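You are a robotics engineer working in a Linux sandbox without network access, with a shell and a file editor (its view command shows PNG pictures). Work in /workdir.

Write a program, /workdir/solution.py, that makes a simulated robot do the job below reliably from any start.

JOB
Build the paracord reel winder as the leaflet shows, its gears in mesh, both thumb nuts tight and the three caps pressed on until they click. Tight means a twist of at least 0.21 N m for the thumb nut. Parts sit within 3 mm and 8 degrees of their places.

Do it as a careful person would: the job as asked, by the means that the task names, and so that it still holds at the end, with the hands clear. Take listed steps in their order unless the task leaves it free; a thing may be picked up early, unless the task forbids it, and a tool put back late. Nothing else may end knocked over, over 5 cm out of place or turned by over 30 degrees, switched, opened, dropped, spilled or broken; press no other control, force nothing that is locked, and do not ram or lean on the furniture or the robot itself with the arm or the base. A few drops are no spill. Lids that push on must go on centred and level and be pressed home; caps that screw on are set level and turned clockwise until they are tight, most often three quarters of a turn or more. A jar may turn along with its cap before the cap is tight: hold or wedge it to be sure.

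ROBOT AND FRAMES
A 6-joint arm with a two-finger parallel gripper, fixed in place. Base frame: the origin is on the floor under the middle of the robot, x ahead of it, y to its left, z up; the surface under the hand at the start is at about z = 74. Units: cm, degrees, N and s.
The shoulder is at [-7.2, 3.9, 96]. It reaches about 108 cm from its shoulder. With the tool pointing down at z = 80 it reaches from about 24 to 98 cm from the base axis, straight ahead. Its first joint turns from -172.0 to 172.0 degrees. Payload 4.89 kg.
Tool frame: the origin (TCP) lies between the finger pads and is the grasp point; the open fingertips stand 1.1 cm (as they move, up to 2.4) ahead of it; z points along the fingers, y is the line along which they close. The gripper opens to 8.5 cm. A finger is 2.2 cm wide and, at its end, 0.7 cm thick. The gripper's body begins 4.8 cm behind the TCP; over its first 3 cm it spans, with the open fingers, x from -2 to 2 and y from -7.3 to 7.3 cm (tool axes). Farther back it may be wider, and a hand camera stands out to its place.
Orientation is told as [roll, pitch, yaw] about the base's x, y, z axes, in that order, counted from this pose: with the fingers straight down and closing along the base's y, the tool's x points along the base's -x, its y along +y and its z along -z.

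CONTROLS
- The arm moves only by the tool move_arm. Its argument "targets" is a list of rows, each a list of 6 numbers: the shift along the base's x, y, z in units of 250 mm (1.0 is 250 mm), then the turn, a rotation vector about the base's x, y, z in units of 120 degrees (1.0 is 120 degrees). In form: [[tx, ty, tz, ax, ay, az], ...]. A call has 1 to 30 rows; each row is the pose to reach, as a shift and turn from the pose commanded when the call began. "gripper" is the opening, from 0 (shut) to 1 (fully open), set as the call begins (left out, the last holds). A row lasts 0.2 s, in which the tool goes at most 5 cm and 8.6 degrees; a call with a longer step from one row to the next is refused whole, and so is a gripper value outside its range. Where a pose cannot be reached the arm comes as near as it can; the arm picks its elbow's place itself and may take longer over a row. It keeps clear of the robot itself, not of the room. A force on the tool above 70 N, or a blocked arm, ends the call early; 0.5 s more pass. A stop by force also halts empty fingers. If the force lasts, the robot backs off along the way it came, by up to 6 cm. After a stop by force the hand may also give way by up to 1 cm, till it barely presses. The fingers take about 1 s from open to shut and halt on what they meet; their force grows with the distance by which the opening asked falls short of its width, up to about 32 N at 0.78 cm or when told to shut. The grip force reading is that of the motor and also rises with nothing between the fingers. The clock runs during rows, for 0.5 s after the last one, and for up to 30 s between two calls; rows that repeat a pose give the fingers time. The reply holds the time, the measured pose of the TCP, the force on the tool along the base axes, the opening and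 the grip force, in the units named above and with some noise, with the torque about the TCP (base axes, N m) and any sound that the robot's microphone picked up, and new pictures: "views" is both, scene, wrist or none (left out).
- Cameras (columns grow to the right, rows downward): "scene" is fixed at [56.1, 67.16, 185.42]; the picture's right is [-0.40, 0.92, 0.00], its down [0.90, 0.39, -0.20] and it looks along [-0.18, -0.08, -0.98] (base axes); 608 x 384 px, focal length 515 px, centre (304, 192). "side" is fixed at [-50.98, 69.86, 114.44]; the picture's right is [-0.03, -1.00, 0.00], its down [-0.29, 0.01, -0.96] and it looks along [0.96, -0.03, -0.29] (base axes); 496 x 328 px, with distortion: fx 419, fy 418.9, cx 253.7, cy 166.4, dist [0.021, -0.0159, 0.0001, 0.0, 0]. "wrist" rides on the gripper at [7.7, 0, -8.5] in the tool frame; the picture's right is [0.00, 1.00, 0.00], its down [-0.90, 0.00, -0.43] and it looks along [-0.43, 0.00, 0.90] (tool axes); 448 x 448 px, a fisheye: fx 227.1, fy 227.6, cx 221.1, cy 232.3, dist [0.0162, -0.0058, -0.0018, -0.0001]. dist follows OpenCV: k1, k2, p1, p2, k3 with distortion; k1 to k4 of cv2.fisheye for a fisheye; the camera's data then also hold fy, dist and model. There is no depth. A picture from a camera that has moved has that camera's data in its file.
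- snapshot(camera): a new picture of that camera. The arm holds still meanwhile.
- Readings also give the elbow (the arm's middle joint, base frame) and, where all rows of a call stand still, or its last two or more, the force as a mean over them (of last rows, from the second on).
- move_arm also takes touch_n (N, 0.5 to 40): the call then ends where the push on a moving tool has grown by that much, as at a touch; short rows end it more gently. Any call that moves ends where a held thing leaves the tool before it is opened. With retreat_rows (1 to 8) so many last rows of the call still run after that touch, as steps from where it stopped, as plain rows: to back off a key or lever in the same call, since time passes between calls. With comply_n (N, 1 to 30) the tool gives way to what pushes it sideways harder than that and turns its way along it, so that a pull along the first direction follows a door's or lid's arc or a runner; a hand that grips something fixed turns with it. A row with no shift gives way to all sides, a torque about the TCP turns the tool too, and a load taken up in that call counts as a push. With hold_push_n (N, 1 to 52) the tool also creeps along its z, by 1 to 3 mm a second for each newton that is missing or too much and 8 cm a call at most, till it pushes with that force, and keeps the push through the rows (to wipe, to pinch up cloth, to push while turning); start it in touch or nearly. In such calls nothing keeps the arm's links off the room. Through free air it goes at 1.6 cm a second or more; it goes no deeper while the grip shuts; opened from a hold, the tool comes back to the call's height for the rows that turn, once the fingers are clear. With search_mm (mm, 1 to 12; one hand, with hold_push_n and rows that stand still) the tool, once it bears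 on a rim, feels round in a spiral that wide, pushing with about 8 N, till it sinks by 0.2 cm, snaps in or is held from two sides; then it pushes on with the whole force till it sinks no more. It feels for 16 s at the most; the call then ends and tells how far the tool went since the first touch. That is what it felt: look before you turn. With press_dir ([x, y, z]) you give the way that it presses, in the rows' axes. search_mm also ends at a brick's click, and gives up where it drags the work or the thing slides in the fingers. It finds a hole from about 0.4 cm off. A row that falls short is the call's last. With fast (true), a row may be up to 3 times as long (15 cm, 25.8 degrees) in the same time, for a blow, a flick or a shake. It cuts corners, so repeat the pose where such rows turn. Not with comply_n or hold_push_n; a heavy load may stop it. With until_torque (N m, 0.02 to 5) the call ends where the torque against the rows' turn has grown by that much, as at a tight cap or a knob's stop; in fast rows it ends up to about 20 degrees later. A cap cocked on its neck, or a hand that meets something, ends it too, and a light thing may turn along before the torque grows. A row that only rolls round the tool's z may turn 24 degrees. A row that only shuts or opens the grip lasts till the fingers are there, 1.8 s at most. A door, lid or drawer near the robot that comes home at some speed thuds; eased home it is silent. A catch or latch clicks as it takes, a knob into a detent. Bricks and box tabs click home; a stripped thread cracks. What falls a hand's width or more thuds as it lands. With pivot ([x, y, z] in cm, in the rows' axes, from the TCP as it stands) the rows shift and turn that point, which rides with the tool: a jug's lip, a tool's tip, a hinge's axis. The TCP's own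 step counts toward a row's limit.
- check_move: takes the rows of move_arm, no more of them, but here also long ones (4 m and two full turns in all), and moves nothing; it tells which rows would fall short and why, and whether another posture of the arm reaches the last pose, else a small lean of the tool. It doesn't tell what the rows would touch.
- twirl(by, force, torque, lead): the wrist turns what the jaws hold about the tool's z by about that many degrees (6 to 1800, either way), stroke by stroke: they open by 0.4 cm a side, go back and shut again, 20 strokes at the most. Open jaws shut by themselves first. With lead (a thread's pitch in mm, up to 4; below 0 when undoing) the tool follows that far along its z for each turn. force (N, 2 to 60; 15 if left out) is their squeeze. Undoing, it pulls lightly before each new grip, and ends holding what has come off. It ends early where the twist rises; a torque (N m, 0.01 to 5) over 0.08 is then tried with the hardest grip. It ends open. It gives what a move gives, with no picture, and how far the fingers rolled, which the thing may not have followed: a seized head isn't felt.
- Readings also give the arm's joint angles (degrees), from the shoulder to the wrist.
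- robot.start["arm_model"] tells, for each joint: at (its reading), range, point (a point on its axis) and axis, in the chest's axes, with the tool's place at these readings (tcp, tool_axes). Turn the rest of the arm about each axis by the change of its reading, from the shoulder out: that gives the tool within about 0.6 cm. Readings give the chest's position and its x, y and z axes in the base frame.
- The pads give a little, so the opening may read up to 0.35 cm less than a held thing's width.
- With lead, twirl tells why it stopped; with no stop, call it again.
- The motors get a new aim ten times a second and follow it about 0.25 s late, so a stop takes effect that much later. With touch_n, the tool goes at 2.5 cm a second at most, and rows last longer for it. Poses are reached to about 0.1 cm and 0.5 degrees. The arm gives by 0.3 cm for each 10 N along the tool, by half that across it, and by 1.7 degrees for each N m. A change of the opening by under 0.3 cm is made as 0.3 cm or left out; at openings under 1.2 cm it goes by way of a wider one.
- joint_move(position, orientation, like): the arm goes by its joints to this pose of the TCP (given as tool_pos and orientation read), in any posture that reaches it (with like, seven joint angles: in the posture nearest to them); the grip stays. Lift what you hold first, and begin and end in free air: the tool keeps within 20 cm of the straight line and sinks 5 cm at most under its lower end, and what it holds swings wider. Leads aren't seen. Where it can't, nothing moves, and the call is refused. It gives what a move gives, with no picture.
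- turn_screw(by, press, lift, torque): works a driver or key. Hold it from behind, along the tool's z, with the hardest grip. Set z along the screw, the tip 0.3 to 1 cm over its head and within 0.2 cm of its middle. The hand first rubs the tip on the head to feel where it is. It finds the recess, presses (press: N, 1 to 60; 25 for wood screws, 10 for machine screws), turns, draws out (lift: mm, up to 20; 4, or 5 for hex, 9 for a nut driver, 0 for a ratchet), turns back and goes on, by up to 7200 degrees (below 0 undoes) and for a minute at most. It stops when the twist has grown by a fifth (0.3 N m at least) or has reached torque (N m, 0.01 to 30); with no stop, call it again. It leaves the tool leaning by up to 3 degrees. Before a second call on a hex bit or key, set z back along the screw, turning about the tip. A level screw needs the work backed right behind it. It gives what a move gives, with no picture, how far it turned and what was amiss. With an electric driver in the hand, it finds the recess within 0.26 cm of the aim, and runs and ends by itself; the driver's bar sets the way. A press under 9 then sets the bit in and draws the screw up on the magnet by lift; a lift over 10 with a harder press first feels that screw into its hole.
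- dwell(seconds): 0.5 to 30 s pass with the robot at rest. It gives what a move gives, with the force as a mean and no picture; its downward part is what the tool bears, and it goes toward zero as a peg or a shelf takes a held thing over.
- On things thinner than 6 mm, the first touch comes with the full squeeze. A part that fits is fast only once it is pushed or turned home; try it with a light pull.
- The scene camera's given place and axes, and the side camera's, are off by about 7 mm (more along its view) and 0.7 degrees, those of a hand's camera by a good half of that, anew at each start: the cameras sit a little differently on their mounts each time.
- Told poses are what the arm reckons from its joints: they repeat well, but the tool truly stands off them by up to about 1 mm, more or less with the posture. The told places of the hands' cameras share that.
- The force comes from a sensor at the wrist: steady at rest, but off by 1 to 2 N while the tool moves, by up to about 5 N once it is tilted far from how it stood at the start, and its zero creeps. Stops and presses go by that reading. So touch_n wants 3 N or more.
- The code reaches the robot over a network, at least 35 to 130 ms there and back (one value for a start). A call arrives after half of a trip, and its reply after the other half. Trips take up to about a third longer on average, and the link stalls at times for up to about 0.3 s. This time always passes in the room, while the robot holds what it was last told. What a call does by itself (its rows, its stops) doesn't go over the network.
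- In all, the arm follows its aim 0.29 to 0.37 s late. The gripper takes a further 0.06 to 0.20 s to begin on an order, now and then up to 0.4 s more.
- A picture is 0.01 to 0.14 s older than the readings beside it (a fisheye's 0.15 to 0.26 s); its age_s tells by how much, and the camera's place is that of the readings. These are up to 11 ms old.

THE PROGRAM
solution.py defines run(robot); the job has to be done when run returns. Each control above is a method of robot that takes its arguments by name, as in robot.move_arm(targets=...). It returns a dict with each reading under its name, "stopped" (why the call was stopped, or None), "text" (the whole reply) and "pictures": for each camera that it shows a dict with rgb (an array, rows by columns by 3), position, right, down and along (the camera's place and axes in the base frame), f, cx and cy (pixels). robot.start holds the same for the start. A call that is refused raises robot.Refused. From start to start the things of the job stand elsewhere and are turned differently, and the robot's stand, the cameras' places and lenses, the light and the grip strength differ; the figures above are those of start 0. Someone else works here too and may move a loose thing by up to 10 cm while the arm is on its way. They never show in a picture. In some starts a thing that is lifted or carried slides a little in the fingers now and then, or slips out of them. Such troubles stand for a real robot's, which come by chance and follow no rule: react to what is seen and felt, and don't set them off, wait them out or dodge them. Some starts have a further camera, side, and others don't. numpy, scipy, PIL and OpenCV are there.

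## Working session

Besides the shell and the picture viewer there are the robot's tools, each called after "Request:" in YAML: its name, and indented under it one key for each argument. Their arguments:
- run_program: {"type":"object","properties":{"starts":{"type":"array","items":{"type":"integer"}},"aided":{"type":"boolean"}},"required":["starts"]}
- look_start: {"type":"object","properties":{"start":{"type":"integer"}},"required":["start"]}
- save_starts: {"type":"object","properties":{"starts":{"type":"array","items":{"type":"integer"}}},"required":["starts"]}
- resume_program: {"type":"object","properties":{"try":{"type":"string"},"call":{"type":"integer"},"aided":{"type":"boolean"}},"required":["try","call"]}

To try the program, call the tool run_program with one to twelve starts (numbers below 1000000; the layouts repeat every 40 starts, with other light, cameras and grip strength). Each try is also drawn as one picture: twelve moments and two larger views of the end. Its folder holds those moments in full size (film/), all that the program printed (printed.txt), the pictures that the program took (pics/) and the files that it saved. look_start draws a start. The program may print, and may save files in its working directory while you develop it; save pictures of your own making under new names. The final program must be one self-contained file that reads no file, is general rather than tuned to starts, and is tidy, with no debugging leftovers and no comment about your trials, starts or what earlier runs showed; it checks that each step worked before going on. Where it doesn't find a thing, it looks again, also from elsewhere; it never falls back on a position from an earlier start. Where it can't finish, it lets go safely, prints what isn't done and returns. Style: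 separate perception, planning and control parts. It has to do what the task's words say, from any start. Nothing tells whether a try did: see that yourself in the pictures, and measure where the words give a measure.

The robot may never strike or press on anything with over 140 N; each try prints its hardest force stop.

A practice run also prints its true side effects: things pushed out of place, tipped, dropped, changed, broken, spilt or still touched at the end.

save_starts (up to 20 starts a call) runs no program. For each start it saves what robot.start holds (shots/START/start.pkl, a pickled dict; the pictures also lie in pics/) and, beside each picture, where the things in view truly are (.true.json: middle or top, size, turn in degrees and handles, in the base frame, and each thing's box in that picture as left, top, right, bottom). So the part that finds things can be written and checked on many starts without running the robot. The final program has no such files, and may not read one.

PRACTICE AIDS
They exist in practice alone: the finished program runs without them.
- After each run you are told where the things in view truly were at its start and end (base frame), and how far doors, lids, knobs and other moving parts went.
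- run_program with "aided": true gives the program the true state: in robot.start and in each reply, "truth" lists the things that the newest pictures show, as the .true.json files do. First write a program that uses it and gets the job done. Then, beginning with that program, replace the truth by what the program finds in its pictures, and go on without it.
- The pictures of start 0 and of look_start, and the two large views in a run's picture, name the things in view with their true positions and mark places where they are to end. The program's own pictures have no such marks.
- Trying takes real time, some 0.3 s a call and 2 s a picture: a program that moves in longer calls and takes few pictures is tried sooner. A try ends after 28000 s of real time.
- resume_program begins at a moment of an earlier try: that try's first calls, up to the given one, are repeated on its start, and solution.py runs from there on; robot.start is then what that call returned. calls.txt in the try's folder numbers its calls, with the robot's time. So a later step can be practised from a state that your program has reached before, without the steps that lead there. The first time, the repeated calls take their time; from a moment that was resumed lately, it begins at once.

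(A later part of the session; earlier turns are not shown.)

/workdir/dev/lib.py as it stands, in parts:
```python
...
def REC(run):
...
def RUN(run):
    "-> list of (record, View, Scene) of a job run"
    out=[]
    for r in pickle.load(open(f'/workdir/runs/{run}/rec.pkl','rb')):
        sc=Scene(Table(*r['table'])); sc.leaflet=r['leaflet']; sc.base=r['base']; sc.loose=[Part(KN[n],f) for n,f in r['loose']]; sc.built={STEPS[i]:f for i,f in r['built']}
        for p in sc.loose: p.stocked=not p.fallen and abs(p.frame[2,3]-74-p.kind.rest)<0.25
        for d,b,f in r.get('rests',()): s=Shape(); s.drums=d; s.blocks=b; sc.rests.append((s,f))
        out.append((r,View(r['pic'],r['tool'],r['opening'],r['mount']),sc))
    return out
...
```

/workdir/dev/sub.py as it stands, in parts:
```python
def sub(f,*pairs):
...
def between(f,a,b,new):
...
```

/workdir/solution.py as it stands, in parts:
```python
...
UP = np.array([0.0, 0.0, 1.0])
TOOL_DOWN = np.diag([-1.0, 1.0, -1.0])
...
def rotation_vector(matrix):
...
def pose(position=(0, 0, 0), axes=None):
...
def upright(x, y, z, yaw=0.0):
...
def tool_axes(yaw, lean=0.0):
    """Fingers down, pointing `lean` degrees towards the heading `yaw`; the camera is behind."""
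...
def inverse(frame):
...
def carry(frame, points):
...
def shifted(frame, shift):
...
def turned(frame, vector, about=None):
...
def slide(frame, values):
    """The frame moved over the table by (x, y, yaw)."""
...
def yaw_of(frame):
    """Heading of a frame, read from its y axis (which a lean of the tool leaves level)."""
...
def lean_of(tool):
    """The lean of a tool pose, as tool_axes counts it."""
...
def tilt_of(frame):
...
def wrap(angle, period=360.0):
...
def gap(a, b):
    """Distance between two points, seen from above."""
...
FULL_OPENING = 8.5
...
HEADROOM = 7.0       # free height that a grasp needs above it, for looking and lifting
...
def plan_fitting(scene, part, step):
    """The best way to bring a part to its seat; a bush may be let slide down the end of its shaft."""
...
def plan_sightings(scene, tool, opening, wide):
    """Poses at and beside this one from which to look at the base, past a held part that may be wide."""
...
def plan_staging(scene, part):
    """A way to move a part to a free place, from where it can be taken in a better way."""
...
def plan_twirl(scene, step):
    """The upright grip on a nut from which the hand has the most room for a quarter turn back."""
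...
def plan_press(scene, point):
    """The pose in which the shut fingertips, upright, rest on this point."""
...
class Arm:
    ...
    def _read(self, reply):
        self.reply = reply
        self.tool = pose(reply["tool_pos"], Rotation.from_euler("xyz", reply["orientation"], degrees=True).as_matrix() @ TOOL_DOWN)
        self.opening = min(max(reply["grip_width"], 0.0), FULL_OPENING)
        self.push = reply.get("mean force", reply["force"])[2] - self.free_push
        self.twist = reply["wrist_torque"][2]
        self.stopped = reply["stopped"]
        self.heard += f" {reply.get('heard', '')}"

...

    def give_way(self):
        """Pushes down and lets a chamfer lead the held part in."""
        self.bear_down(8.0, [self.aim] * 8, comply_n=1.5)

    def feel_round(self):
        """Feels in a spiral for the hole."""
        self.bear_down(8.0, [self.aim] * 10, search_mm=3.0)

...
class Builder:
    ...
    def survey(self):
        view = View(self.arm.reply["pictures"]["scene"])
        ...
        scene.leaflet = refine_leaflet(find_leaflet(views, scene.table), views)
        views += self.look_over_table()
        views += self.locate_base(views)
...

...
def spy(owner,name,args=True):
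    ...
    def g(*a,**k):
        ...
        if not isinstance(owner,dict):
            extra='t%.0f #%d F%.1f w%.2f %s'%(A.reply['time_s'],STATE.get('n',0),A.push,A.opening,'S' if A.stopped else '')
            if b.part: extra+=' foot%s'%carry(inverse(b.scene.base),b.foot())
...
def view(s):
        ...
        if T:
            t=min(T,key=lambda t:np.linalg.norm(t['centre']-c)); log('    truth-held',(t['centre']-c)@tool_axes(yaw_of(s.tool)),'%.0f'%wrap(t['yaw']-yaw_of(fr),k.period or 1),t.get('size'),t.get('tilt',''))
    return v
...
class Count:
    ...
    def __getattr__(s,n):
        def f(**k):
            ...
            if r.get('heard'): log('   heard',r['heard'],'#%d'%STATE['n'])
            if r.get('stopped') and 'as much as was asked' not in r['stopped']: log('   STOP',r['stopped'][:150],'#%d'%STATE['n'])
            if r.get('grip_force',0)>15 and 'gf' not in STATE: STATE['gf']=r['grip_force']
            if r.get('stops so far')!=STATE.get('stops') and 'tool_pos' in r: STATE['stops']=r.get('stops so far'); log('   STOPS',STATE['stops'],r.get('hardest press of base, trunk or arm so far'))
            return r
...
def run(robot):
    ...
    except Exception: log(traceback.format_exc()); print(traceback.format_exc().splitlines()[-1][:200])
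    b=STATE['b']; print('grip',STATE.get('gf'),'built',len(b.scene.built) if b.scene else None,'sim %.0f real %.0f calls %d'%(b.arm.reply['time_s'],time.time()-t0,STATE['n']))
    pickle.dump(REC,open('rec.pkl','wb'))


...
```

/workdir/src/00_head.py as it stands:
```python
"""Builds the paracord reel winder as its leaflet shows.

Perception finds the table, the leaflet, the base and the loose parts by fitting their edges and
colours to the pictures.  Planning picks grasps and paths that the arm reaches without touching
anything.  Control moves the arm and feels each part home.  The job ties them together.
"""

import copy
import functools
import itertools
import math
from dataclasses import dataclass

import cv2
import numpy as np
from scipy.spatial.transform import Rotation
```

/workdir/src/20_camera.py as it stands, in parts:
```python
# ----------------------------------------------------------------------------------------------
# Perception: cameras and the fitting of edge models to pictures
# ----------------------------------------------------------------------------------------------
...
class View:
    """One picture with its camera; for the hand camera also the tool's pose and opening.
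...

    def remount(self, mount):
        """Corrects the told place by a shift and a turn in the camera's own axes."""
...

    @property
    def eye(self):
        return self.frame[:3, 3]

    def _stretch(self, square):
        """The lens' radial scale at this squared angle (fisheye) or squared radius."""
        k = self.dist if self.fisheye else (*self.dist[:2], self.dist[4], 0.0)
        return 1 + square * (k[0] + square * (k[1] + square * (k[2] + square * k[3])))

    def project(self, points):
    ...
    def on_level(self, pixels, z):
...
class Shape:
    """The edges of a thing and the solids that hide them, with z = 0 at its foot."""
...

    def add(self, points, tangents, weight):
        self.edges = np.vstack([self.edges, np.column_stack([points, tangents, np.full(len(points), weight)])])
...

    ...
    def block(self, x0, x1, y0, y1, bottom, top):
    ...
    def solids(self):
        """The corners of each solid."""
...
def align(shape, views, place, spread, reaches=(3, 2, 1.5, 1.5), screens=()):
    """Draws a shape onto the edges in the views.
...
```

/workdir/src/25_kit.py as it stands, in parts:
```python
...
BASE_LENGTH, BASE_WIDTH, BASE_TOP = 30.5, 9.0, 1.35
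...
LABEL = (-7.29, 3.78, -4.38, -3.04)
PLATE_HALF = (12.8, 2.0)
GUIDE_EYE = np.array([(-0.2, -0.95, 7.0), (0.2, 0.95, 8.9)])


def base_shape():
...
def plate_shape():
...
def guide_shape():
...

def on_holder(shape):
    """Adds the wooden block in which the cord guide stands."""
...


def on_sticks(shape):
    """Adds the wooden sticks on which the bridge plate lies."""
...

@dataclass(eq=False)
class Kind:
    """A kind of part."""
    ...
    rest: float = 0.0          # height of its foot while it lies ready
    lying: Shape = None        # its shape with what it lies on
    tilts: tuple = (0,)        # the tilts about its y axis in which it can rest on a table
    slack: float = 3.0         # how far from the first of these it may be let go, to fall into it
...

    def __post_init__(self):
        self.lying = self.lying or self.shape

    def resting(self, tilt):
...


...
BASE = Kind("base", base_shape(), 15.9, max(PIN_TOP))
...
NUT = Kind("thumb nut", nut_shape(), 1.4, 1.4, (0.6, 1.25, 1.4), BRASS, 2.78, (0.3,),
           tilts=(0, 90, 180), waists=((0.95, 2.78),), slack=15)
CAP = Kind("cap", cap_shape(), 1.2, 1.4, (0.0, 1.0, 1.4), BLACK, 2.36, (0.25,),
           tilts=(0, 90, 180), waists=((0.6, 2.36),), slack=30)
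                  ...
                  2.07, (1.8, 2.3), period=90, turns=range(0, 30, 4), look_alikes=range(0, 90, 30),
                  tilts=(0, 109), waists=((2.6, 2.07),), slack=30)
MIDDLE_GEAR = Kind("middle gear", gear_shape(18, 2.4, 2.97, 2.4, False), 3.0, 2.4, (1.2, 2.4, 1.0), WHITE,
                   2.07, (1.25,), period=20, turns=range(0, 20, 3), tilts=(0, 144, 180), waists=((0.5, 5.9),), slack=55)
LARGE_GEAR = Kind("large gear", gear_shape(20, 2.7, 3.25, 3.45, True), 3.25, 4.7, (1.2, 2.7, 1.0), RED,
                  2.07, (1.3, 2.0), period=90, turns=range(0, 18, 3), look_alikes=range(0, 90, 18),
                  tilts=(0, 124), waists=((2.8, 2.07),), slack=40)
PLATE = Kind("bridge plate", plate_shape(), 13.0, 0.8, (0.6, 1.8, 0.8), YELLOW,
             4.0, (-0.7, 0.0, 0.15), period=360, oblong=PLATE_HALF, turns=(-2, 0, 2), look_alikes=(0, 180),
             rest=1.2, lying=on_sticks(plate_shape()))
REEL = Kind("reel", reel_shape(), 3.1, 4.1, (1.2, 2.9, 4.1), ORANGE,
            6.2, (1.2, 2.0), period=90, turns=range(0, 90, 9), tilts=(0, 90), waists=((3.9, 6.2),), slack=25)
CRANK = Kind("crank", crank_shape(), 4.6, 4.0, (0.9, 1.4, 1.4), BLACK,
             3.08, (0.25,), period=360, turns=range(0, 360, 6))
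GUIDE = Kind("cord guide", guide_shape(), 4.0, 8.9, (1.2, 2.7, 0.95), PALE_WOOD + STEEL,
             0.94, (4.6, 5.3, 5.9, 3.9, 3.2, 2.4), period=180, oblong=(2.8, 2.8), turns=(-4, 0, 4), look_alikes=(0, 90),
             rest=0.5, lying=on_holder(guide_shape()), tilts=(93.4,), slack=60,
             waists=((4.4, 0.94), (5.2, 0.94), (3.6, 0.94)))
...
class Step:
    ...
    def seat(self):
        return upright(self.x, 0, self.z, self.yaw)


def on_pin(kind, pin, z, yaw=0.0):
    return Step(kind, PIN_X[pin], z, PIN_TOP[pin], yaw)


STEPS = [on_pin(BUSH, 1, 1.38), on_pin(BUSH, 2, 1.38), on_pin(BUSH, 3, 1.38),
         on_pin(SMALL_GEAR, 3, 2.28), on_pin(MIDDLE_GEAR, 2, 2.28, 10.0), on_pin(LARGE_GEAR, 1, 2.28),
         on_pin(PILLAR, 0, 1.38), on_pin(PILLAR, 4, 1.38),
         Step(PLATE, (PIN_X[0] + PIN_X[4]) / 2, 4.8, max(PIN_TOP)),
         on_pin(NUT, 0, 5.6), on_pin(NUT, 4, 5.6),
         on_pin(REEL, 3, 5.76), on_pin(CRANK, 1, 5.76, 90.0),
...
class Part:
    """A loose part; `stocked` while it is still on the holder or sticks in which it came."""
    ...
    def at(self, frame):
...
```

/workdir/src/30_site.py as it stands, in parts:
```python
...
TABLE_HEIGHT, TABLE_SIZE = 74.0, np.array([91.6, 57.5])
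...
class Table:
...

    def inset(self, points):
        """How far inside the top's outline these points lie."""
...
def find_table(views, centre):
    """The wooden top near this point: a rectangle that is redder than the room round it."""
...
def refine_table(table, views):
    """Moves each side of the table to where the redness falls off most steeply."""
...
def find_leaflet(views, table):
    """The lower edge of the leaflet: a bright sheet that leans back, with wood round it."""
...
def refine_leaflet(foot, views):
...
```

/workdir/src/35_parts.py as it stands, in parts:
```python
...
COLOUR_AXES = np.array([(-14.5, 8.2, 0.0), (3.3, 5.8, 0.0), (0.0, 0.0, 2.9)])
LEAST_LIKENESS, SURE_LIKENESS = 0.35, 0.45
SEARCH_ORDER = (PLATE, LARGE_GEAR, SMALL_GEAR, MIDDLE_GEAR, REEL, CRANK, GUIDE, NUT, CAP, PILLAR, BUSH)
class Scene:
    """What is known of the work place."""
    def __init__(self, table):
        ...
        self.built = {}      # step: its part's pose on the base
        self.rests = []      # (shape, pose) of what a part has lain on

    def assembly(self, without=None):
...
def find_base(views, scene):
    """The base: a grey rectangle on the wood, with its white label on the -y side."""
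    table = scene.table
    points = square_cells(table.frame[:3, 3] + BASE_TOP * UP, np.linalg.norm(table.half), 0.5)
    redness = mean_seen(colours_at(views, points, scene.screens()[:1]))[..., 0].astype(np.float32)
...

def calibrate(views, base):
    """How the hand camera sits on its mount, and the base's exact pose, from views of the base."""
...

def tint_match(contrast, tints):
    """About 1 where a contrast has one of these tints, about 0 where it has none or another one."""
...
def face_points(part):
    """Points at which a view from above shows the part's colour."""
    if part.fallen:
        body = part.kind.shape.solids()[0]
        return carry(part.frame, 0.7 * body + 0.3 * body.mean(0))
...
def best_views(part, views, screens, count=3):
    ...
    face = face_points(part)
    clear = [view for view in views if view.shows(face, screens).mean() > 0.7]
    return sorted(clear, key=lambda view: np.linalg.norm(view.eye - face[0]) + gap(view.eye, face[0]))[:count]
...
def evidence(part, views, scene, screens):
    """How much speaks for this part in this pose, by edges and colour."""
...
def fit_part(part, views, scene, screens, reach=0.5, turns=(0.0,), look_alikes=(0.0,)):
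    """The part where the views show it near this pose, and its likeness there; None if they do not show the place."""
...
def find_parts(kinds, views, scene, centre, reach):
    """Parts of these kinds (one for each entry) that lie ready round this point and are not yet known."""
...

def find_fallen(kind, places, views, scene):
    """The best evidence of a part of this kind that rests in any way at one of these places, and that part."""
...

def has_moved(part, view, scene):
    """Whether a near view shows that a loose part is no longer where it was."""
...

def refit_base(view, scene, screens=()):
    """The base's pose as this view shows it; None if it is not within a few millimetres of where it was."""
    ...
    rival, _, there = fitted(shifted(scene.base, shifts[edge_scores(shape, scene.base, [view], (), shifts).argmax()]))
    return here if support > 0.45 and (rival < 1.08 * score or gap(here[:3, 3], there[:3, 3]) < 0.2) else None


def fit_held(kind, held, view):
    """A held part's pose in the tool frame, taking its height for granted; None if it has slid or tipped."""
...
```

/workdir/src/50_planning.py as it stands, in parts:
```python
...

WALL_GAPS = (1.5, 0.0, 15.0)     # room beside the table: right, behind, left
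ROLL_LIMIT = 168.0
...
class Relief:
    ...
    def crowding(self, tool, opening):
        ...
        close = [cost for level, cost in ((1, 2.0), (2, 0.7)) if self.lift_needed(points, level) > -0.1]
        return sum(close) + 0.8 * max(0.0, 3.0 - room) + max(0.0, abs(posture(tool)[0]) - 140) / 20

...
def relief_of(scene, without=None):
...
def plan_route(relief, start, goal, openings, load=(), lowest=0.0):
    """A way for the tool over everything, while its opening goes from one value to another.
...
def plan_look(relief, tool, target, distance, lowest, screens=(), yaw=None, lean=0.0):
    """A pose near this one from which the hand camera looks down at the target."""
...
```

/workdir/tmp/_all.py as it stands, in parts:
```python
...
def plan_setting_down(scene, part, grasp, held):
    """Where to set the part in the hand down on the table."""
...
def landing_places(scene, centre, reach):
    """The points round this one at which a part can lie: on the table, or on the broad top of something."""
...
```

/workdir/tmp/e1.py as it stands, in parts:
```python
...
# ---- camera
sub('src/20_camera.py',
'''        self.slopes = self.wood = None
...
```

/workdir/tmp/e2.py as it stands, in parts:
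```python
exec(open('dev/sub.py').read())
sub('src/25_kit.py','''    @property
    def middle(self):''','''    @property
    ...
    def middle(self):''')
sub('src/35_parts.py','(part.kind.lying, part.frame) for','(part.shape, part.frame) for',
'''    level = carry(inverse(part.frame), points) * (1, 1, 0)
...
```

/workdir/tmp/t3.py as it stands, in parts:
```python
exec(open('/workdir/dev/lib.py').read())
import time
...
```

```bash
cd /workdir && cat > src/60_control.py <<'E'
# ----------------------------------------------------------------------------------------------
# Control: moving the arm
# ----------------------------------------------------------------------------------------------

STROKE = 90.0        # the turn of one stroke on a nut
ARM_GIVE = 0.03      # how far the arm gives along the tool for each newton


class Trouble(Exception):
    """Something did not go as planned."""


def steps_between(start, goal, stride, swing=8.0):
    """Poses from start (left out) to goal, at most `stride` cm and `swing` degrees apart."""
    shift, turn = goal[:3, 3] - start[:3, 3], rotation_vector(goal[:3, :3] @ start[:3, :3].T)
    count = max(1, math.ceil(np.linalg.norm(shift) / stride), math.ceil(np.linalg.norm(turn) / swing))
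    return [turned(shifted(start, shift * share), turn * share) for share in np.arange(1, count + 1) / count]


def rolls(tool, angle, swing):
    """Poses that roll the tool about its own axis, clockwise as seen from behind, at most `swing` degrees apart."""
    count = max(1, math.ceil(abs(angle) / swing))
    return [turned(tool, angle * share * tool[:3, 2]) for share in np.arange(1, count + 1) / count]


class Arm:
    """The robot's arm, moved by poses of the tool, with its latest readings."""

    def __init__(self, robot):
        self.robot = robot
        self.mount = np.zeros(6)
        self.heard = ""
        self.free_push = 0.0
        self.load_width = 0.0    # the opening round what the fingers are meant to hold
        self._read(robot.start)
        self.aim = self.tool

    def _read(self, reply):
        self.reply = reply
        self.tool = pose(reply["tool_pos"], Rotation.from_euler("xyz", reply["orientation"], degrees=True).as_matrix() @ TOOL_DOWN)
        self.opening = min(max(reply["grip_width"], 0.0), FULL_OPENING)
        self.push = reply.get("mean force", reply["force"])[2] - self.free_push
        self.stopped = reply["stopped"] or ""
        self.heard += f" {reply.get('heard', '')}"

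    def _call(self, poses, views="none", **options):
        """One call through these poses.  Rows count from the aim, which the readings keep in check."""
        rows = [np.r_[(tool[:3, 3] - self.aim[:3, 3]) / 25.0, rotation_vector(tool[:3, :3] @ self.aim[:3, :3].T) / 120.0].tolist()
                for tool in poses]
        try:
            self._read(self.robot.move_arm(targets=rows, views=views, **options))
        except self.robot.Refused as refusal:
            raise Trouble(f"a move was refused: {refusal}") from refusal
        shift = self.tool[:3, 3] - poses[-1][:3, 3]
        turn = rotation_vector(self.tool[:3, :3] @ poses[-1][:3, :3].T)
        yielded = self.stopped or "hold_push_n" in options
        if yielded or np.linalg.norm(shift[:2]) > 0.3 or np.linalg.norm(turn) > 1.5:
            self.aim = shifted(self.tool, -ARM_GIVE * max(0.0, self.push - 2.0) * UP)
        elif abs(self.push) < 2.5:
            self.aim = turned(shifted(poses[-1], 0.3 * shift), 0.3 * turn)
        else:
            self.aim = poses[-1]
        if not yielded and np.linalg.norm(shift) > 2.0:
            self.stopped = "it fell short"
        if self.load_width and (self.opening < self.load_width - 0.6 or "left the tool" in self.stopped):
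            raise Trouble("the part has slipped")

    def follow(self, route, stride=4.5, settle=1, views="none", **options):
        """Goes through these poses; tells whether it got to the end without a stop."""
        poses = [self.aim]
        for tool in route:
            if not np.allclose(tool, poses[-1], atol=0.01):
                poses += steps_between(poses[-1], tool, stride)
        poses = poses[1:] + poses[-1:] * max(settle, len(poses) == 1)
        while poses:
            poses, count = steps_between(self.aim, poses[0], 4.8, 8.3) + poses[1:], 1
            while count < min(len(poses), 30) and np.trace(poses[count][:3, :3] @ self.aim[:3, :3].T) > -0.9:
                count += 1
            batch, poses = poses[:count], poses[count:]
            self._call(batch, "none" if poses else views, **options)
            if self.stopped:
                return False
        return True

    def tare(self):
        """Takes the present force reading as that of a hand in free air."""
        self.free_push += self.push
        self.push = 0.0

    def rise(self, height, stride=1.0, **options):
        return self.follow([shifted(self.aim, height * UP)], stride, **options)

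    def sink(self, depth, force, stride=0.2):
        """Goes slowly down; tells whether it got there without a push of this force."""
        return self.follow([shifted(self.aim, -depth * UP)], stride, 2, touch_n=force)

    def ease_off(self):
        """Takes away the push on what is under the hand."""
        if self.push > 3.0:
            self.rise(ARM_GIVE * self.push)

    def bear_down(self, force, poses, **options):
        """Pushes straight down with this force through these poses."""
        self._call(poses, hold_push_n=max(1.0, force + self.free_push), press_dir=[0, 0, -1], **options)

    def give_way(self):
        """Pushes down and lets a chamfer lead the held part in."""
        self.bear_down(8.0, [self.aim] * 8, comply_n=1.5)

    def feel_round(self):
        """Feels in a spiral for the hole."""
        self.bear_down(8.0, [self.aim] * 10, search_mm=3.0)

    def wiggle(self, about, angle):
        """Turns to and fro about the upright through a point, with a light push."""
        shares = np.sin(np.linspace(0.0, 2 * math.pi, 29))
        self.bear_down(5.0, [turned(self.aim, (0, 0, angle * share), about) for share in shares])

    def stroke(self, end, opening, torque, swing):
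        """Turns back open, then clockwise to the end pose with the fingers shut; tells whether the twist rose to `torque`."""
        ahead = wrap(yaw_of(self.aim) - yaw_of(end))
        centring = steps_between(self.aim, turned(end, ahead * UP), 1.0)
        back = rolls(centring[-1], ahead - STROKE, 23.0)
        self._call([self.aim, *centring, *back, back[-1]], gripper=opening / FULL_OPENING)
        self._call([self.aim, *rolls(self.aim, STROKE, swing)], gripper=0.0, until_torque=torque)
        return "torque" in self.stopped

    def rub_round(self, force, angle, torque):
        """Turns clockwise while pushing down; tells whether the twist rose to `torque`."""
        self.bear_down(force, [self.aim] * 10)
        self.bear_down(force, rolls(self.aim, angle, 3.0), until_torque=torque)
        return "torque" in self.stopped

    def grip(self, opening, views="none"):
        self.load_width = 0.0
        self._call([self.aim] * 2, views, gripper=min(1.0, opening / FULL_OPENING))

    def view(self):
        """The hand camera's picture from the latest call, or a new one."""
        if "wrist" not in self.reply["pictures"]:
            self._call([self.aim], "wrist")
        return View(self.reply["pictures"]["wrist"], self.tool, self.opening, self.mount)

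    def scene_view(self):
        return View(self.robot.snapshot(camera="scene")["pictures"]["scene"])
E
cat > src/65_handling.py <<'E'
# ----------------------------------------------------------------------------------------------
# Control: looking about
# ----------------------------------------------------------------------------------------------

CARRY_HEIGHT, SEARCH_HEIGHT = 5.5, 10.5
SURVEY_SPOTS = ((33, -16), (33, 10), (11, -3), (11, -18), (-11, -18), (-11, -3), (-33, 10), (-33, -16))
BASE_LOOKS = ((-7, 0, 20), (0, 45, 0), (7, 90, 25), (7, 180, 20), (0, 135, 0), (-7, 90, -5))    # x, yaw, lean
CLOSE_LOOKS = ((0, 0), (0, 30), (120, 25), (-120, 25))                                          # yaw, lean


class Impasse(Exception):
    """The job cannot go on."""


def travel(arm, scene, goal, opening=None, load=(), views="none", lowest=CARRY_HEIGHT):
    """Moves the hand over everything to this pose, and to this opening on the way."""
    openings = arm.opening, arm.opening if opening is None else opening
    route, options = plan_route(relief_of(scene), arm.aim, goal, openings, load, lowest), {}
    if route is None:
        raise Trouble("there is no way for the arm")
    if opening is not None:
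        arm.follow(route[:2])
        route, options = route[2:], {"gripper": min(1.0, opening / FULL_OPENING)}
    if not arm.follow(route, settle=2, views=views, **options):
        raise Trouble(f"the arm was stopped: {arm.stopped}")
    arm.tare()


def insist(name, find, *looks):
    """Takes one look after another until `find` makes something of the views; returns that with them."""
    views = []
    for look in looks:
        views += look()
        found = find(views) if views else None
        if found is not None:
            return found, views
    raise Impasse(f"the {name} is not to be found")


class Lookout:
    """Takes the empty hand's camera about and keeps the scene up to date."""

    def __init__(self, arm):
        self.arm = arm
        table, _ = insist("table", lambda views: find_table(views, views[0].on_level(views[0].centre, TABLE_HEIGHT)),
                          lambda: [View(arm.reply["pictures"]["scene"])], lambda: [arm.scene_view(), arm.view()])
        self.scene = Scene(table)

    def look_at(self, target, distance, lowest=14.0, **wishes):
        """A view of this point from above, or none if the arm cannot get there."""
        arm, scene = self.arm, self.scene
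        screens = scene.screens()[:1] if scene.leaflet is not None else ()
        look = plan_look(relief_of(scene), arm.aim, target, distance, lowest, screens, **wishes)
        if look is None:
            return []
        travel(arm, scene, look, FULL_OPENING, views="wrist", lowest=SEARCH_HEIGHT)
        return [arm.view()]

    def look_over(self, spots=SURVEY_SPOTS, distance=27.0, **wishes):
        return [view for x, y in spots for view in self.look_at(carry(self.scene.table.frame, (x, y, 0)), distance, **wishes)]

    def look_round(self, target):
        """Close views of a point from above and from three sides."""
        yaw = yaw_of(self.arm.aim)
        return [view for turn, lean in CLOSE_LOOKS for view in self.look_at(target, 22.0, yaw=yaw + turn, lean=lean)]

    def look_along_base(self):
        scene = self.scene
        along = yaw_of(scene.table.frame) + wrap(yaw_of(scene.base) - yaw_of(scene.table.frame), 180)
        return [view for x, yaw, lean in BASE_LOOKS
                for view in self.look_at(carry(scene.base, (x, 0, BASE_TOP)), 22.0, 15.0, yaw=along + yaw, lean=lean)]

    def survey(self):
        """Finds the leaflet, the base and the parts; returns the close views of the base."""
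        scene, high = self.scene, functools.partial(self.look_over, distance=48.0, lowest=35.0)
        leaflet, far = insist("leaflet", lambda views: find_leaflet(views, scene.table),
                              lambda: high(((-12, 0), (12, 0)), lean=20), lambda: high(((25, 5), (0, 5), (-25, 5)), lean=10))
        scene.leaflet = refine_leaflet(leaflet, far)
        scene.base, views = insist("base", lambda views: find_base(far + views, scene), self.look_over, lambda: self.look_over(lean=20))
        close = self.look_along_base()
        views += close
        self.calibrate(close, far + views)
        scene.table = refine_table(scene.table, far + views)
        scene.leaflet = refine_leaflet(scene.leaflet, far + views)
        scene.loose = find_parts([step.kind for step in STEPS], views, scene, scene.table.frame[:3, 3], scene.table.radius)
        for kind in SEARCH_ORDER:
            missing = sum(step.kind is kind for step in STEPS) - sum(part.kind is kind for part in scene.loose)
            scene.lost += [Part(kind, scene.table.frame, True) for _ in range(missing)]
        return close

    def calibrate(self, close, others=()):
        """Learns the hand camera's mount and the base's pose from close views of the base."""
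        mount, base, support = fit_mount(close, self.scene.base)
        if support < LEAST_SUPPORT:
            raise Trouble("the base is not seen clearly")
        self.arm.mount, self.scene.base = mount, base
        for view in others:
            view.remount(mount)

    def relocate_base(self):
        """Finds the base again after it has been moved."""
        scene, before = self.scene, self.scene.base
        base, _ = insist("base", lambda views: find_base(views, scene),
                         lambda: [view for x in (-8, 8) for view in self.look_at(carry(before, (x, 0, 0)), 36.0, 22.0)], self.look_over)
        scene.base = upright(*base[:3, 3], yaw_of(before) + wrap(yaw_of(base) - yaw_of(before), 180))
        scene.base, support = fit_base(self.look_along_base(), scene)
        if support < LEAST_SUPPORT:
            raise Trouble("the base is not seen clearly")

    def review(self, view):
        """Notes as lost what this view shows to have been moved; tells whether all was in its place."""
        moved = [part for part in self.scene.loose if has_moved(part, view, self.scene)]
        self.scene.loose = [part for part in self.scene.loose if part not in moved]
        self.scene.lost += moved
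        return not moved

    def search(self, lost, step):
        """Finds a part again: round where it last was, on the pin of this step, or else anywhere on the table."""
        scene, views, tried = self.scene, [], []
        near = scene.table.nearest(lost.middle)
        pin = carry(scene.base, (step.x, 0, step.z))
        on_pin = find_on_pin(step, self.look_round(pin), scene) if lost.kind is step.kind and gap(near, pin) < 3.0 else (0.0, None)
        for aside in ((0, 0, 0), (9, -4, 0), (-9, -4, 0)):
            views += self.look_at(scene.table.nearest(near + scene.table.frame[:3, :3] @ aside), 26.0)
            score, part = max(self.recognise(lost, views, near, 15.0, tried), on_pin, key=lambda find: find[0])
            if score > SURE_EVIDENCE:
                return part
        for lean in (0, 20):
            views = self.look_over(lean=lean)
            for _ in range(2):
                score, part = self.recognise(lost, views, scene.table.frame[:3, 3], scene.table.radius, tried)
                if score > SURE_EVIDENCE:
                    return part
        raise Impasse(f"a {lost.kind.name} is not to be found")

    def recognise(self, lost, views, centre, reach, tried):
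        """The evidence for the likeliest sighting of a lost part, away from the places tried, and the part as seen."""
        scene, kind = self.scene, lost.kind
        for part in find_parts([kind], views, scene, centre, reach + kind.radius) if lost.stocked and views else ():
            return math.inf, part
        places = landing_places(scene, centre, reach)
        for place in tried:
            places = places[np.linalg.norm((places - place)[:, :2], axis=1) > 1.5]
        _, guess = find_fallen(kind, places, views, scene)
        if guess is None:
            return 0.0, None
        tried.append(guess.middle)
        return find_fallen(kind, landing_places(scene, guess.middle, 2.0), self.look_round(guess.middle), scene)


# ----------------------------------------------------------------------------------------------
# Control: handling the parts
# ----------------------------------------------------------------------------------------------

SEATED_TWIST, FIRM_TWIST = 0.15, 0.3     # N m; a nut counts as tight from 0.21 on
MOST_STROKES = 36


class Hand:
    """Takes parts, sets them in their places, and presses or screws them home."""

    def __init__(self, arm, scene):
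        self.arm, self.scene = arm, scene
        self.part = None     # the part in the fingers
        self.grasp = None    # how it was taken
        self.held = None     # its pose in the tool frame

    @property
    def frame(self):
        """The held part's pose."""
        return self.arm.tool @ self.held

    def go(self, goal, opening=None, views="none"):
        shape = self.part and self.part.kind.shape
        load = [carry(self.held, points) for points in (shape.edges[::3, :3], *shape.solids())] if self.part else ()
        travel(self.arm, self.scene, goal, opening, load, views)

    def bring(self, frame, views="none"):
        """Carries the held part to this pose."""
        self.go(frame @ inverse(self.held), views=views)

    def take(self, part, grasp):
        """Comes down round a part, closes on it and lifts it a little."""
        arm, kind = self.arm, part.kind
        arm.follow([shifted(grasp.tool, (HEADROOM - 1.0) * UP)])
        arm.follow([grasp.tool], 0.5, 2, touch_n=10.0)
        if arm.tool[2, 3] - grasp.tool[2, 3] > 0.25:
            arm.rise(HEADROOM)
            raise Trouble(f"the fingers met something beside the {kind.name}")
        arm.ease_off()
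        arm.grip(0.0, "wrist")
        if not -0.45 < arm.opening - grasp.width < 0.3:
            arm.grip(grasp.opening)
            arm.rise(HEADROOM)
            raise Trouble(f"the fingers did not close on the {kind.name}")
        self.scene.take_up(part)
        self.part, self.grasp, self.held = Part(kind, part.frame), grasp, inverse(arm.tool) @ part.frame
        arm.load_width = arm.opening
        self.check_hold(arm.view())
        arm.rise(2.0, 0.7)

    def check_hold(self, view):
        """Learns from a view how the part sits in the fingers; tells whether it is still about as it was taken."""
        held = fit_held(self.part.kind, self.held, view)
        if held is not None:
            self.held = held
        return held is not None

    def let_go(self, opening, views="none"):
        """Opens and rises; the part counts as lost until it has been seen again."""
        self.arm.ease_off()
        self.scene.lost.append(self.part.at(self.frame))
        self.part = None
        self.arm.grip(opening)
        self.arm.rise(HEADROOM, 1.5, settle=2, views=views)

    def set_down(self, release):
        """Sets the held part on the table."""
        self.bring(shifted(release.frame, 3.0 * UP))
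        self.arm.sink(3.05, 5.0, 0.3)
        self.let_go(release.opening)

    def get_free(self):
        """Empties the hand after a mishap: what is still in it is set down on the table."""
        arm, width = self.arm, self.grasp.width
        arm.grip(0.0)
        arm.ease_off()
        holding = arm.opening > min(1.0, width - 0.3)
        if not holding or not arm.rise(HEADROOM, 0.5, touch_n=8.0):
            self.let_go(width + 1.0)
            return
        arm.load_width = arm.opening
        release = plan_setting_down(self.scene, self.part, self.grasp, self.held)
        if release is None:
            raise Impasse(f"there is no room to set the {self.part.kind.name} down")
        self.set_down(release)

    def hover(self, step, goal):
        """Brings the part over its seat; returns its goal there as the hand camera sees it, or None if the base has moved."""
        scene, kind, on_base = self.scene, step.kind, inverse(self.scene.base) @ goal
        over = shifted(on_base, (step.entry + 1.5 - on_base[2, 3]) * UP)
        for tool in plan_sightings(scene, scene.base @ over @ inverse(self.held), self.arm.opening, kind is PLATE):
            self.go(tool, views="wrist")
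            view = self.arm.view()
            if not self.check_hold(view):
                raise Trouble(f"the {kind.name} has slid in the fingers")
            base = refit_base(view, scene, [(kind.shape, view.tool @ self.held)])
            if base is not None:
                scene.base = base
                self.bring(base @ over)
                return base @ on_base
        return None

    def lower(self, step, goal):
        """Lowers the part from over its seat and works it in where it is held up."""
        arm, kind, floor = self.arm, step.kind, self.scene.base[2, 3]
        home = goal[2, 3] + step.leeway
        arm.follow([shifted(goal, (floor + step.entry + 0.3 - goal[2, 3]) * UP) @ inverse(self.held)], 0.6, 2)
        searches = [arm.give_way, arm.feel_round] * 2
        wiggles = [lambda angle=angle: arm.wiggle(self.frame[:3, 3], angle) for angle in kind.wiggles]
        while True:
            arm.sink(self.frame[2, 3] - home + 0.45, 10.0)
            if self.frame[2, 3] < home:
                return
            entered = self.frame[2, 3] < floor + step.entry - 0.6
            remedies = wiggles if wiggles and (entered or kind is GUIDE and len(searches) < 3) else searches
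            if not remedies:
                raise Trouble(f"the {kind.name} does not go into its place")
            remedies.pop(0)()

    def touch(self, point, force, swing=0):
        """Comes down on a point with the shut fingertips; returns how far above it they stopped."""
        tool = plan_press(self.scene, point, swing)
        if tool is None:
            raise Trouble("there is no room to press")
        self.go(shifted(tool, 1.6 * UP), 0.0)
        self.arm.sink(2.3 + ARM_GIVE * force, force, 0.15)
        return self.arm.tool[2, 3] - tool[2, 3]

    def press(self, point, force):
        """Presses on a point and rises again; returns how far above it the fingertips stopped."""
        proud = self.touch(point, force)
        self.arm.rise(2.5)
        return proud

    def seat_plate(self, step):
        top = step.z + PLATE.height
        if max(self.press(carry(self.scene.base, (x, 0, top)), 15.0) for x in PLATE_PRESSES) > 0.2:
            raise Trouble("the bridge plate does not lie flat")

    def screw_down(self, step):
        """Turns a nut down its stud and tightens it; where the fingers slip, the fingertips press and turn it."""
        arm, grip = self.arm, plan_twirl(self.scene, step)
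        if grip is None:
            raise Trouble("there is no room to turn the thumb nut")
        seat, opening = self.scene.base @ step.seat, NUT.width + 0.9
        self.go(shifted(seat @ grip, 2.5 * UP), opening)
        if not arm.sink(2.5, 10.0, 0.4):
            raise Trouble("the fingers met something beside the thumb nut")
        for _ in range(MOST_STROKES):
            if arm.stroke(seat @ grip, opening, SEATED_TWIST, 23.0) or arm.opening < NUT.width - 0.5:
                break
        tight = arm.opening > NUT.width - 0.5 and arm.stroke(seat @ grip, opening, FIRM_TWIST, 4.0)
        arm.grip(opening)
        arm.rise(3.0)
        proud = self.touch(carry(seat, NUT.height * UP), 8.0, 0 if tight else 60)
        tight = abs(proud) < 0.13 and (tight or arm.rub_round(40.0, 60.0, FIRM_TWIST))
        arm.rise(3.5)
        if not tight:
            raise Trouble("the thumb nut is not down and tight")

    def press_cap(self, step):
        """Presses a cap that has not yet clicked."""
        top = carry(self.scene.base @ step.seat, CAP.height * UP)
        for force in (32.0, 45.0):
            proud = self.press(top, force)
            if "snap" in self.arm.heard or abs(proud) < 0.1:
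                return
            if proud < 0:
                break
        raise Trouble("the cap does not click on")
E
cat > src/70_job.py <<'E'
# ----------------------------------------------------------------------------------------------
# The job
# ----------------------------------------------------------------------------------------------

MOST_ROUNDS = 14     # for one step


class Builder:
    """Takes the leaflet's steps one by one."""

    def __init__(self, robot):
        self.arm = Arm(robot)
        self.lookout = Lookout(self.arm)
        self.scene = self.lookout.scene
        self.hand = Hand(self.arm, self.scene)
        self.base_moved = False
        self.done = []

    def get_ready(self):
        """Finds everything, and feels for the base's height, on which all else rests."""
        scene = self.scene
        close = self.lookout.survey()
        proud = self.hand.press(carry(scene.base, (*BASE_TOUCH, BASE_TOP)), 6.0)
        scene.raise_all(proud)
        self.lookout.calibrate(close)

    def choose(self, step):
        """The part to move for this step, its grasp and release, and whether these lead to its seat.

        A part that cannot go to its seat as it lies is moved to a free place first, or else what is beside it.
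        """
        scene = self.scene
        parts = [part for part in scene.loose if part.kind is step.kind]
        parts = [part for part in parts if not part.stocked] or parts
        beside = [other for other in scene.loose
                  if other not in parts and any(gap(other.middle, part.middle) < 7.0 + other.kind.radius for part in parts)]
        for movable, direct in ((parts, True), (parts, False), (beside, False)):
            plans = [(part, plan_fitting(scene, part, step) if direct else plan_staging(scene, part)) for part in movable]
            plans = [(part, *plan, direct) for part, plan in plans if plan]
            if plans:
                return min(plans, key=lambda plan: plan[1].cost + plan[2].cost)
        raise Impasse(f"the hand cannot get at the {step.kind.name}")

    def aim_at(self, part, grasp):
        """Looks at the part from over its grasp and corrects both; tells whether the grasp still holds good."""
        self.hand.go(shifted(grasp.tool, HEADROOM * UP), grasp.opening, "wrist")
        view = self.arm.view()
        if not self.lookout.review(view):
            return False
        seen, _ = fit_part(part, [view], self.scene, self.scene.screens(part), 0.3)
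        if seen is None:
            return True
        moved = gap(seen.position, part.position)
        grasp.tool, part.frame = seen.frame @ inverse(part.frame) @ grasp.tool, seen.frame
        return moved < 0.4

    def advance(self, step):
        """Moves one part for this step: to its seat if it can, else to a better place on the table."""
        part, grasp, release, direct = self.choose(step)
        if self.aim_at(part, grasp):
            self.hand.take(part, grasp)
            if direct:
                self.install(step, release)
            else:
                self.hand.set_down(release)

    def install(self, step, release):
        """Sets the held part on its seat and sees that it stays there."""
        arm, hand, scene = self.arm, self.hand, self.scene
        goal = hand.hover(step, release.frame)
        if goal is None:
            self.base_moved = True
            raise Trouble("the base is not where it was")
        arm.heard = ""
        hand.lower(step, goal)
        if step.kind is CAP and "snap" not in arm.heard:
            arm.sink(0.8, 16.0, 0.1)
        hand.let_go(release.opening, "wrist")
        if is_seated(step, arm.view(), scene):
            scene.lost.pop()
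            scene.built[step] = step.seat

    def secure(self, step):
        """Does what a part needs once it is on its seat."""
        if step.kind is PLATE:
            self.hand.seat_plate(step)
        elif step.kind is NUT:
            self.hand.screw_down(step)
        elif step.kind is CAP and "snap" not in self.arm.heard:
            self.hand.press_cap(step)

    def regain(self, step):
        """Empties the hand and finds again whatever is not known to be in its place."""
        scene = self.scene
        if self.hand.part:
            self.hand.get_free()
        if self.base_moved:
            self.lookout.relocate_base()
            self.base_moved = False
        while scene.lost:
            part = self.lookout.search(scene.lost[0], step)
            scene.lost.pop(0)
            x, y, z = carry(inverse(scene.base @ step.seat), part.position)
            if part.kind is step.kind and not part.fallen and math.hypot(x, y) < 0.3 and -0.2 < z < step.leeway:
                scene.built[step] = step.seat
            else:
                scene.loose.append(part)

    def complete(self, step):
        scene, reason = self.scene, f"the {step.kind.name} does not get to its place"
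        for _ in range(MOST_ROUNDS):
            try:
                self.regain(step)
                if step not in scene.built:
                    self.advance(step)
                if step in scene.built:
                    self.secure(step)
                    self.done.append(step)
                    return
            except Trouble as trouble:
                reason = str(trouble)
                if scene.built.pop(step, None) is not None:
                    self.arm.rise(HEADROOM)
                    scene.lost.append(Part(step.kind, scene.base @ step.seat))
        raise Impasse(reason)

    def withdraw(self):
        """Sets down whatever is in the hand and takes the hand clear of the work."""
        with contextlib.suppress(Trouble, Impasse):
            if self.hand.part:
                self.hand.get_free()
        with contextlib.suppress(Trouble):
            if self.hand.part:
                self.arm.sink(self.arm.tool[2, 3] - self.scene.table.z, 5.0, 0.4)
                self.hand.let_go(self.hand.grasp.width + 1.0)
            if self.scene.base is not None:
                self.lookout.look_at(self.scene.base[:3, 3], 36.0, 24.0)


def run(robot):
    builder = None
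    try:
        builder = Builder(robot)
        builder.get_ready()
        for step in STEPS:
            builder.complete(step)
    except (Trouble, Impasse) as reason:
        left = [step.kind.name for step in STEPS if builder is None or step not in builder.done]
        print(f"Stopped because {reason}. Not fitted: {', '.join(left)}.")
    if builder:
        builder.withdraw()
E
python3 - <<'E'
exec(open('dev/sub.py').read())
sub('src/00_head.py','import copy','import contextlib\nimport copy')
sub('src/20_camera.py','''    def add(self, points''','''    def __add__(self, other):
        both = Shape(self.spacing)
        both.edges = np.vstack([self.edges, other.edges])
        both.drums, both.blocks, both.clear = self.drums + other.drums, self.blocks + other.blocks, self.clear + other.clear
        return both

    def add(self, points''')
between('src/25_kit.py','def on_holder','@dataclass(eq=False)\nclass Kind','''def holder_shape():
    """The wooden block in which the cord guide stands."""
    return Shape().frame(-2.8, 2.8, -2.8, 2.8, 0.95).block(-2.8, 2.8, -2.8, 2.8, -0.5, 0.95)


def sticks_shape():
    """The wooden sticks on which the bridge plate lies."""
    return Shape().block(-8.3, -6.3, -3.2, 3.2, -1.2, 0).block(6.3, 8.3, -3.2, 3.2, -1.2, 0).block(-7, 7, -1, 1, -1.2, 0)


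''')
sub('src/25_kit.py','''    lying: Shape = None        # its shape with what it lies on
''','''    stand: Shape = None        # what it then lies on, if not the table
    wiggles: tuple = ()        # the turns to and fro that bring it into line with its seat
''','''        self.lying = self.lying or self.shape
''','''        self.lying = self.shape + self.stand if self.stand else self.shape
''','lying=on_sticks(plate_shape()))','stand=sticks_shape(), wiggles=(1.5, 1.5))','lying=on_holder(guide_shape()),','stand=holder_shape(), wiggles=(10, 15),',
'tilts=(0, 109),','wiggles=(12, 20), tilts=(0, 109),','turns=range(0, 20, 3), tilts=(0, 144, 180), waists','turns=range(0, 20, 3),\n                   wiggles=(12, 20, 20), tilts=(0, 144, 180), waists',
'tilts=(0, 124),','wiggles=(12, 20, 20), tilts=(0, 124),','turns=range(0, 90, 9), tilts=(0, 90),','turns=range(0, 90, 9),\n            wiggles=(12, 25, 35), tilts=(0, 90),',
'turns=range(0, 360, 6))','turns=range(0, 360, 6), wiggles=(12, 25, 35))',
'''        return upright(self.x, 0, self.z, self.yaw)
''','''        return upright(self.x, 0, self.z, self.yaw)

    @property
    def leeway(self):
        """How far over its seat the part may stay when it is let go: a nut is yet to be turned down, a cap to be pressed."""
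        return {NUT: 0.98, CAP: 0.5}.get(self.kind, 0.3)
''','PLATE_HALF = (12.8, 2.0)\n','PLATE_HALF = (12.8, 2.0)\nBASE_TOUCH, PLATE_PRESSES = (13.0, -2.5), (-10.3, 6.4)     # bare places for the fingertips\nNUT_TRAVEL = 0.76\n',
'return {NUT: 0.98,','return {NUT: NUT_TRAVEL + 0.22,')
sub('src/30_site.py','''    def inset(self''','''    @property
    def radius(self):
        return np.linalg.norm(self.half)

    def nearest(self, point):
        """The point of the top, well inside its outline, that is nearest to this one."""
        return carry(self.frame, (*np.clip(carry(inverse(self.frame), point)[:2], 4.0 - self.half, self.half - 4.0), 0.0))

    def inset(self''')
sub('src/35_parts.py','LEAST_LIKENESS, SURE_LIKENESS = 0.35, 0.45','LEAST_LIKENESS, SURE_LIKENESS, SURE_EVIDENCE, LEAST_SUPPORT = 0.35, 0.45, 28.0, 0.45',
'support > 0.45','support > LEAST_SUPPORT','np.linalg.norm(table.half)','table.radius',
'''        self.rests = []      # (shape, pose) of what a part has lain on
''','''        self.lost = []       # parts that have to be found again, as they were last known
        self.stands = []     # (shape, pose) of what a part has lain on

    def take_up(self, part):
        self.loose.remove(part)
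        if part.stocked and part.kind.stand:
            self.stands.append((part.kind.stand, part.frame))

    def raise_all(self, height):
        """Corrects the height of the table and of all that is on it."""
        self.table.frame, self.leaflet, self.base = (shifted(frame, height * UP) for frame in (self.table.frame, self.leaflet, self.base))
        for part in self.loose:
            part.frame = shifted(part.frame, height * UP)
''','self.rests','self.stands',
'def calibrate(views, base):','def fit_mount(views, base):',
'''def tint_match(''','''def fit_base(views, scene):
    """The base's exact pose from close views of it, and the share of its edges found."""
    values, support = align(BASE.shape, views, lambda values, _: slide(scene.base, values), (1, 1, 3),
                            (9, 7, 5, 4, 3, 2, 1.5), scene.screens(BASE))
    return slide(scene.base, values), support


def tint_match(''',
'    if part.fallen:\n        body','    if part.fallen or part.kind is GUIDE and not part.stocked:\n        body',
'.mean() > 0.7]','.mean() > 0.55]',
'''def has_moved(''','''def find_on_pin(step, views, scene):
    """The best evidence that a step's part has come down on its pin or slot, at any height, and that part."""
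    kind, screens, found = step.kind, scene.screens(), [(0.0, None)]
    for height in np.arange(0.0, step.entry - step.z, 0.25):
        part = Part(kind, scene.base @ shifted(step.seat, height * UP))
        part, score = fit_part(part, views, scene, screens, 0.1, kind.turns, (0,) if kind.oblong else kind.look_alikes)
        if score > LEAST_LIKENESS:
            found.append((evidence(part, views, scene, screens), part))
    return max(found, key=lambda option: option[0])


def is_seated(step, view, scene):
    """Whether a view shows a step's part on its seat, or a nut on top of its stud."""
    part = Part(step.kind, scene.base @ shifted(step.seat, NUT_TRAVEL * UP * (step.kind is NUT)))
    return fit_part(part, [view], scene, scene.screens(), 0.1, (-6, 0, 6) if step.kind.period else (0,))[1] > LEAST_LIKENESS


def has_moved(''')
sub('src/50_planning.py','WALL_GAPS = (1.5, 0.0, 15.0)','WALL_GAPS = (2.2, 0.0, 15.0)','0.8 * max(0.0, 3.0 - room) +','0.8 * max(0.0, 3.5 - room) + 3.0 * max(0.0, 1.0 - room) +')
sub('dev/lib.py','sc.rests.append','sc.stands.append')
E
cat > dev/dbg.py <<'E'
import pickle, time, traceback
np.set_printoptions(precision=2,suppress=True,linewidth=200)
LOG=open('log.txt','w'); REC=[]; STATE={}; EVENTS=[]
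def log(*a): print(*a,file=LOG,flush=True)
def short(r):
    if isinstance(r,np.ndarray) and r.shape==(4,4): return '%s/%.1f'%(r[:3,3],yaw_of(r))+('/t%.0f'%tilt_of(r) if 3<tilt_of(r)<177 else '')
    if isinstance(r,(float,np.floating)): return '%.2f'%r
    if isinstance(r,(tuple,list)): return '('+','.join(short(x) for x in r[:4])+')'
    if isinstance(r,Part): return r.kind.name+short(r.frame)+('/flip' if tilt_of(r.frame)>177 else '')
    if isinstance(r,Kind): return r.name
    if isinstance(r,Step): return '%s@%.1f'%(r.kind.name,r.x)
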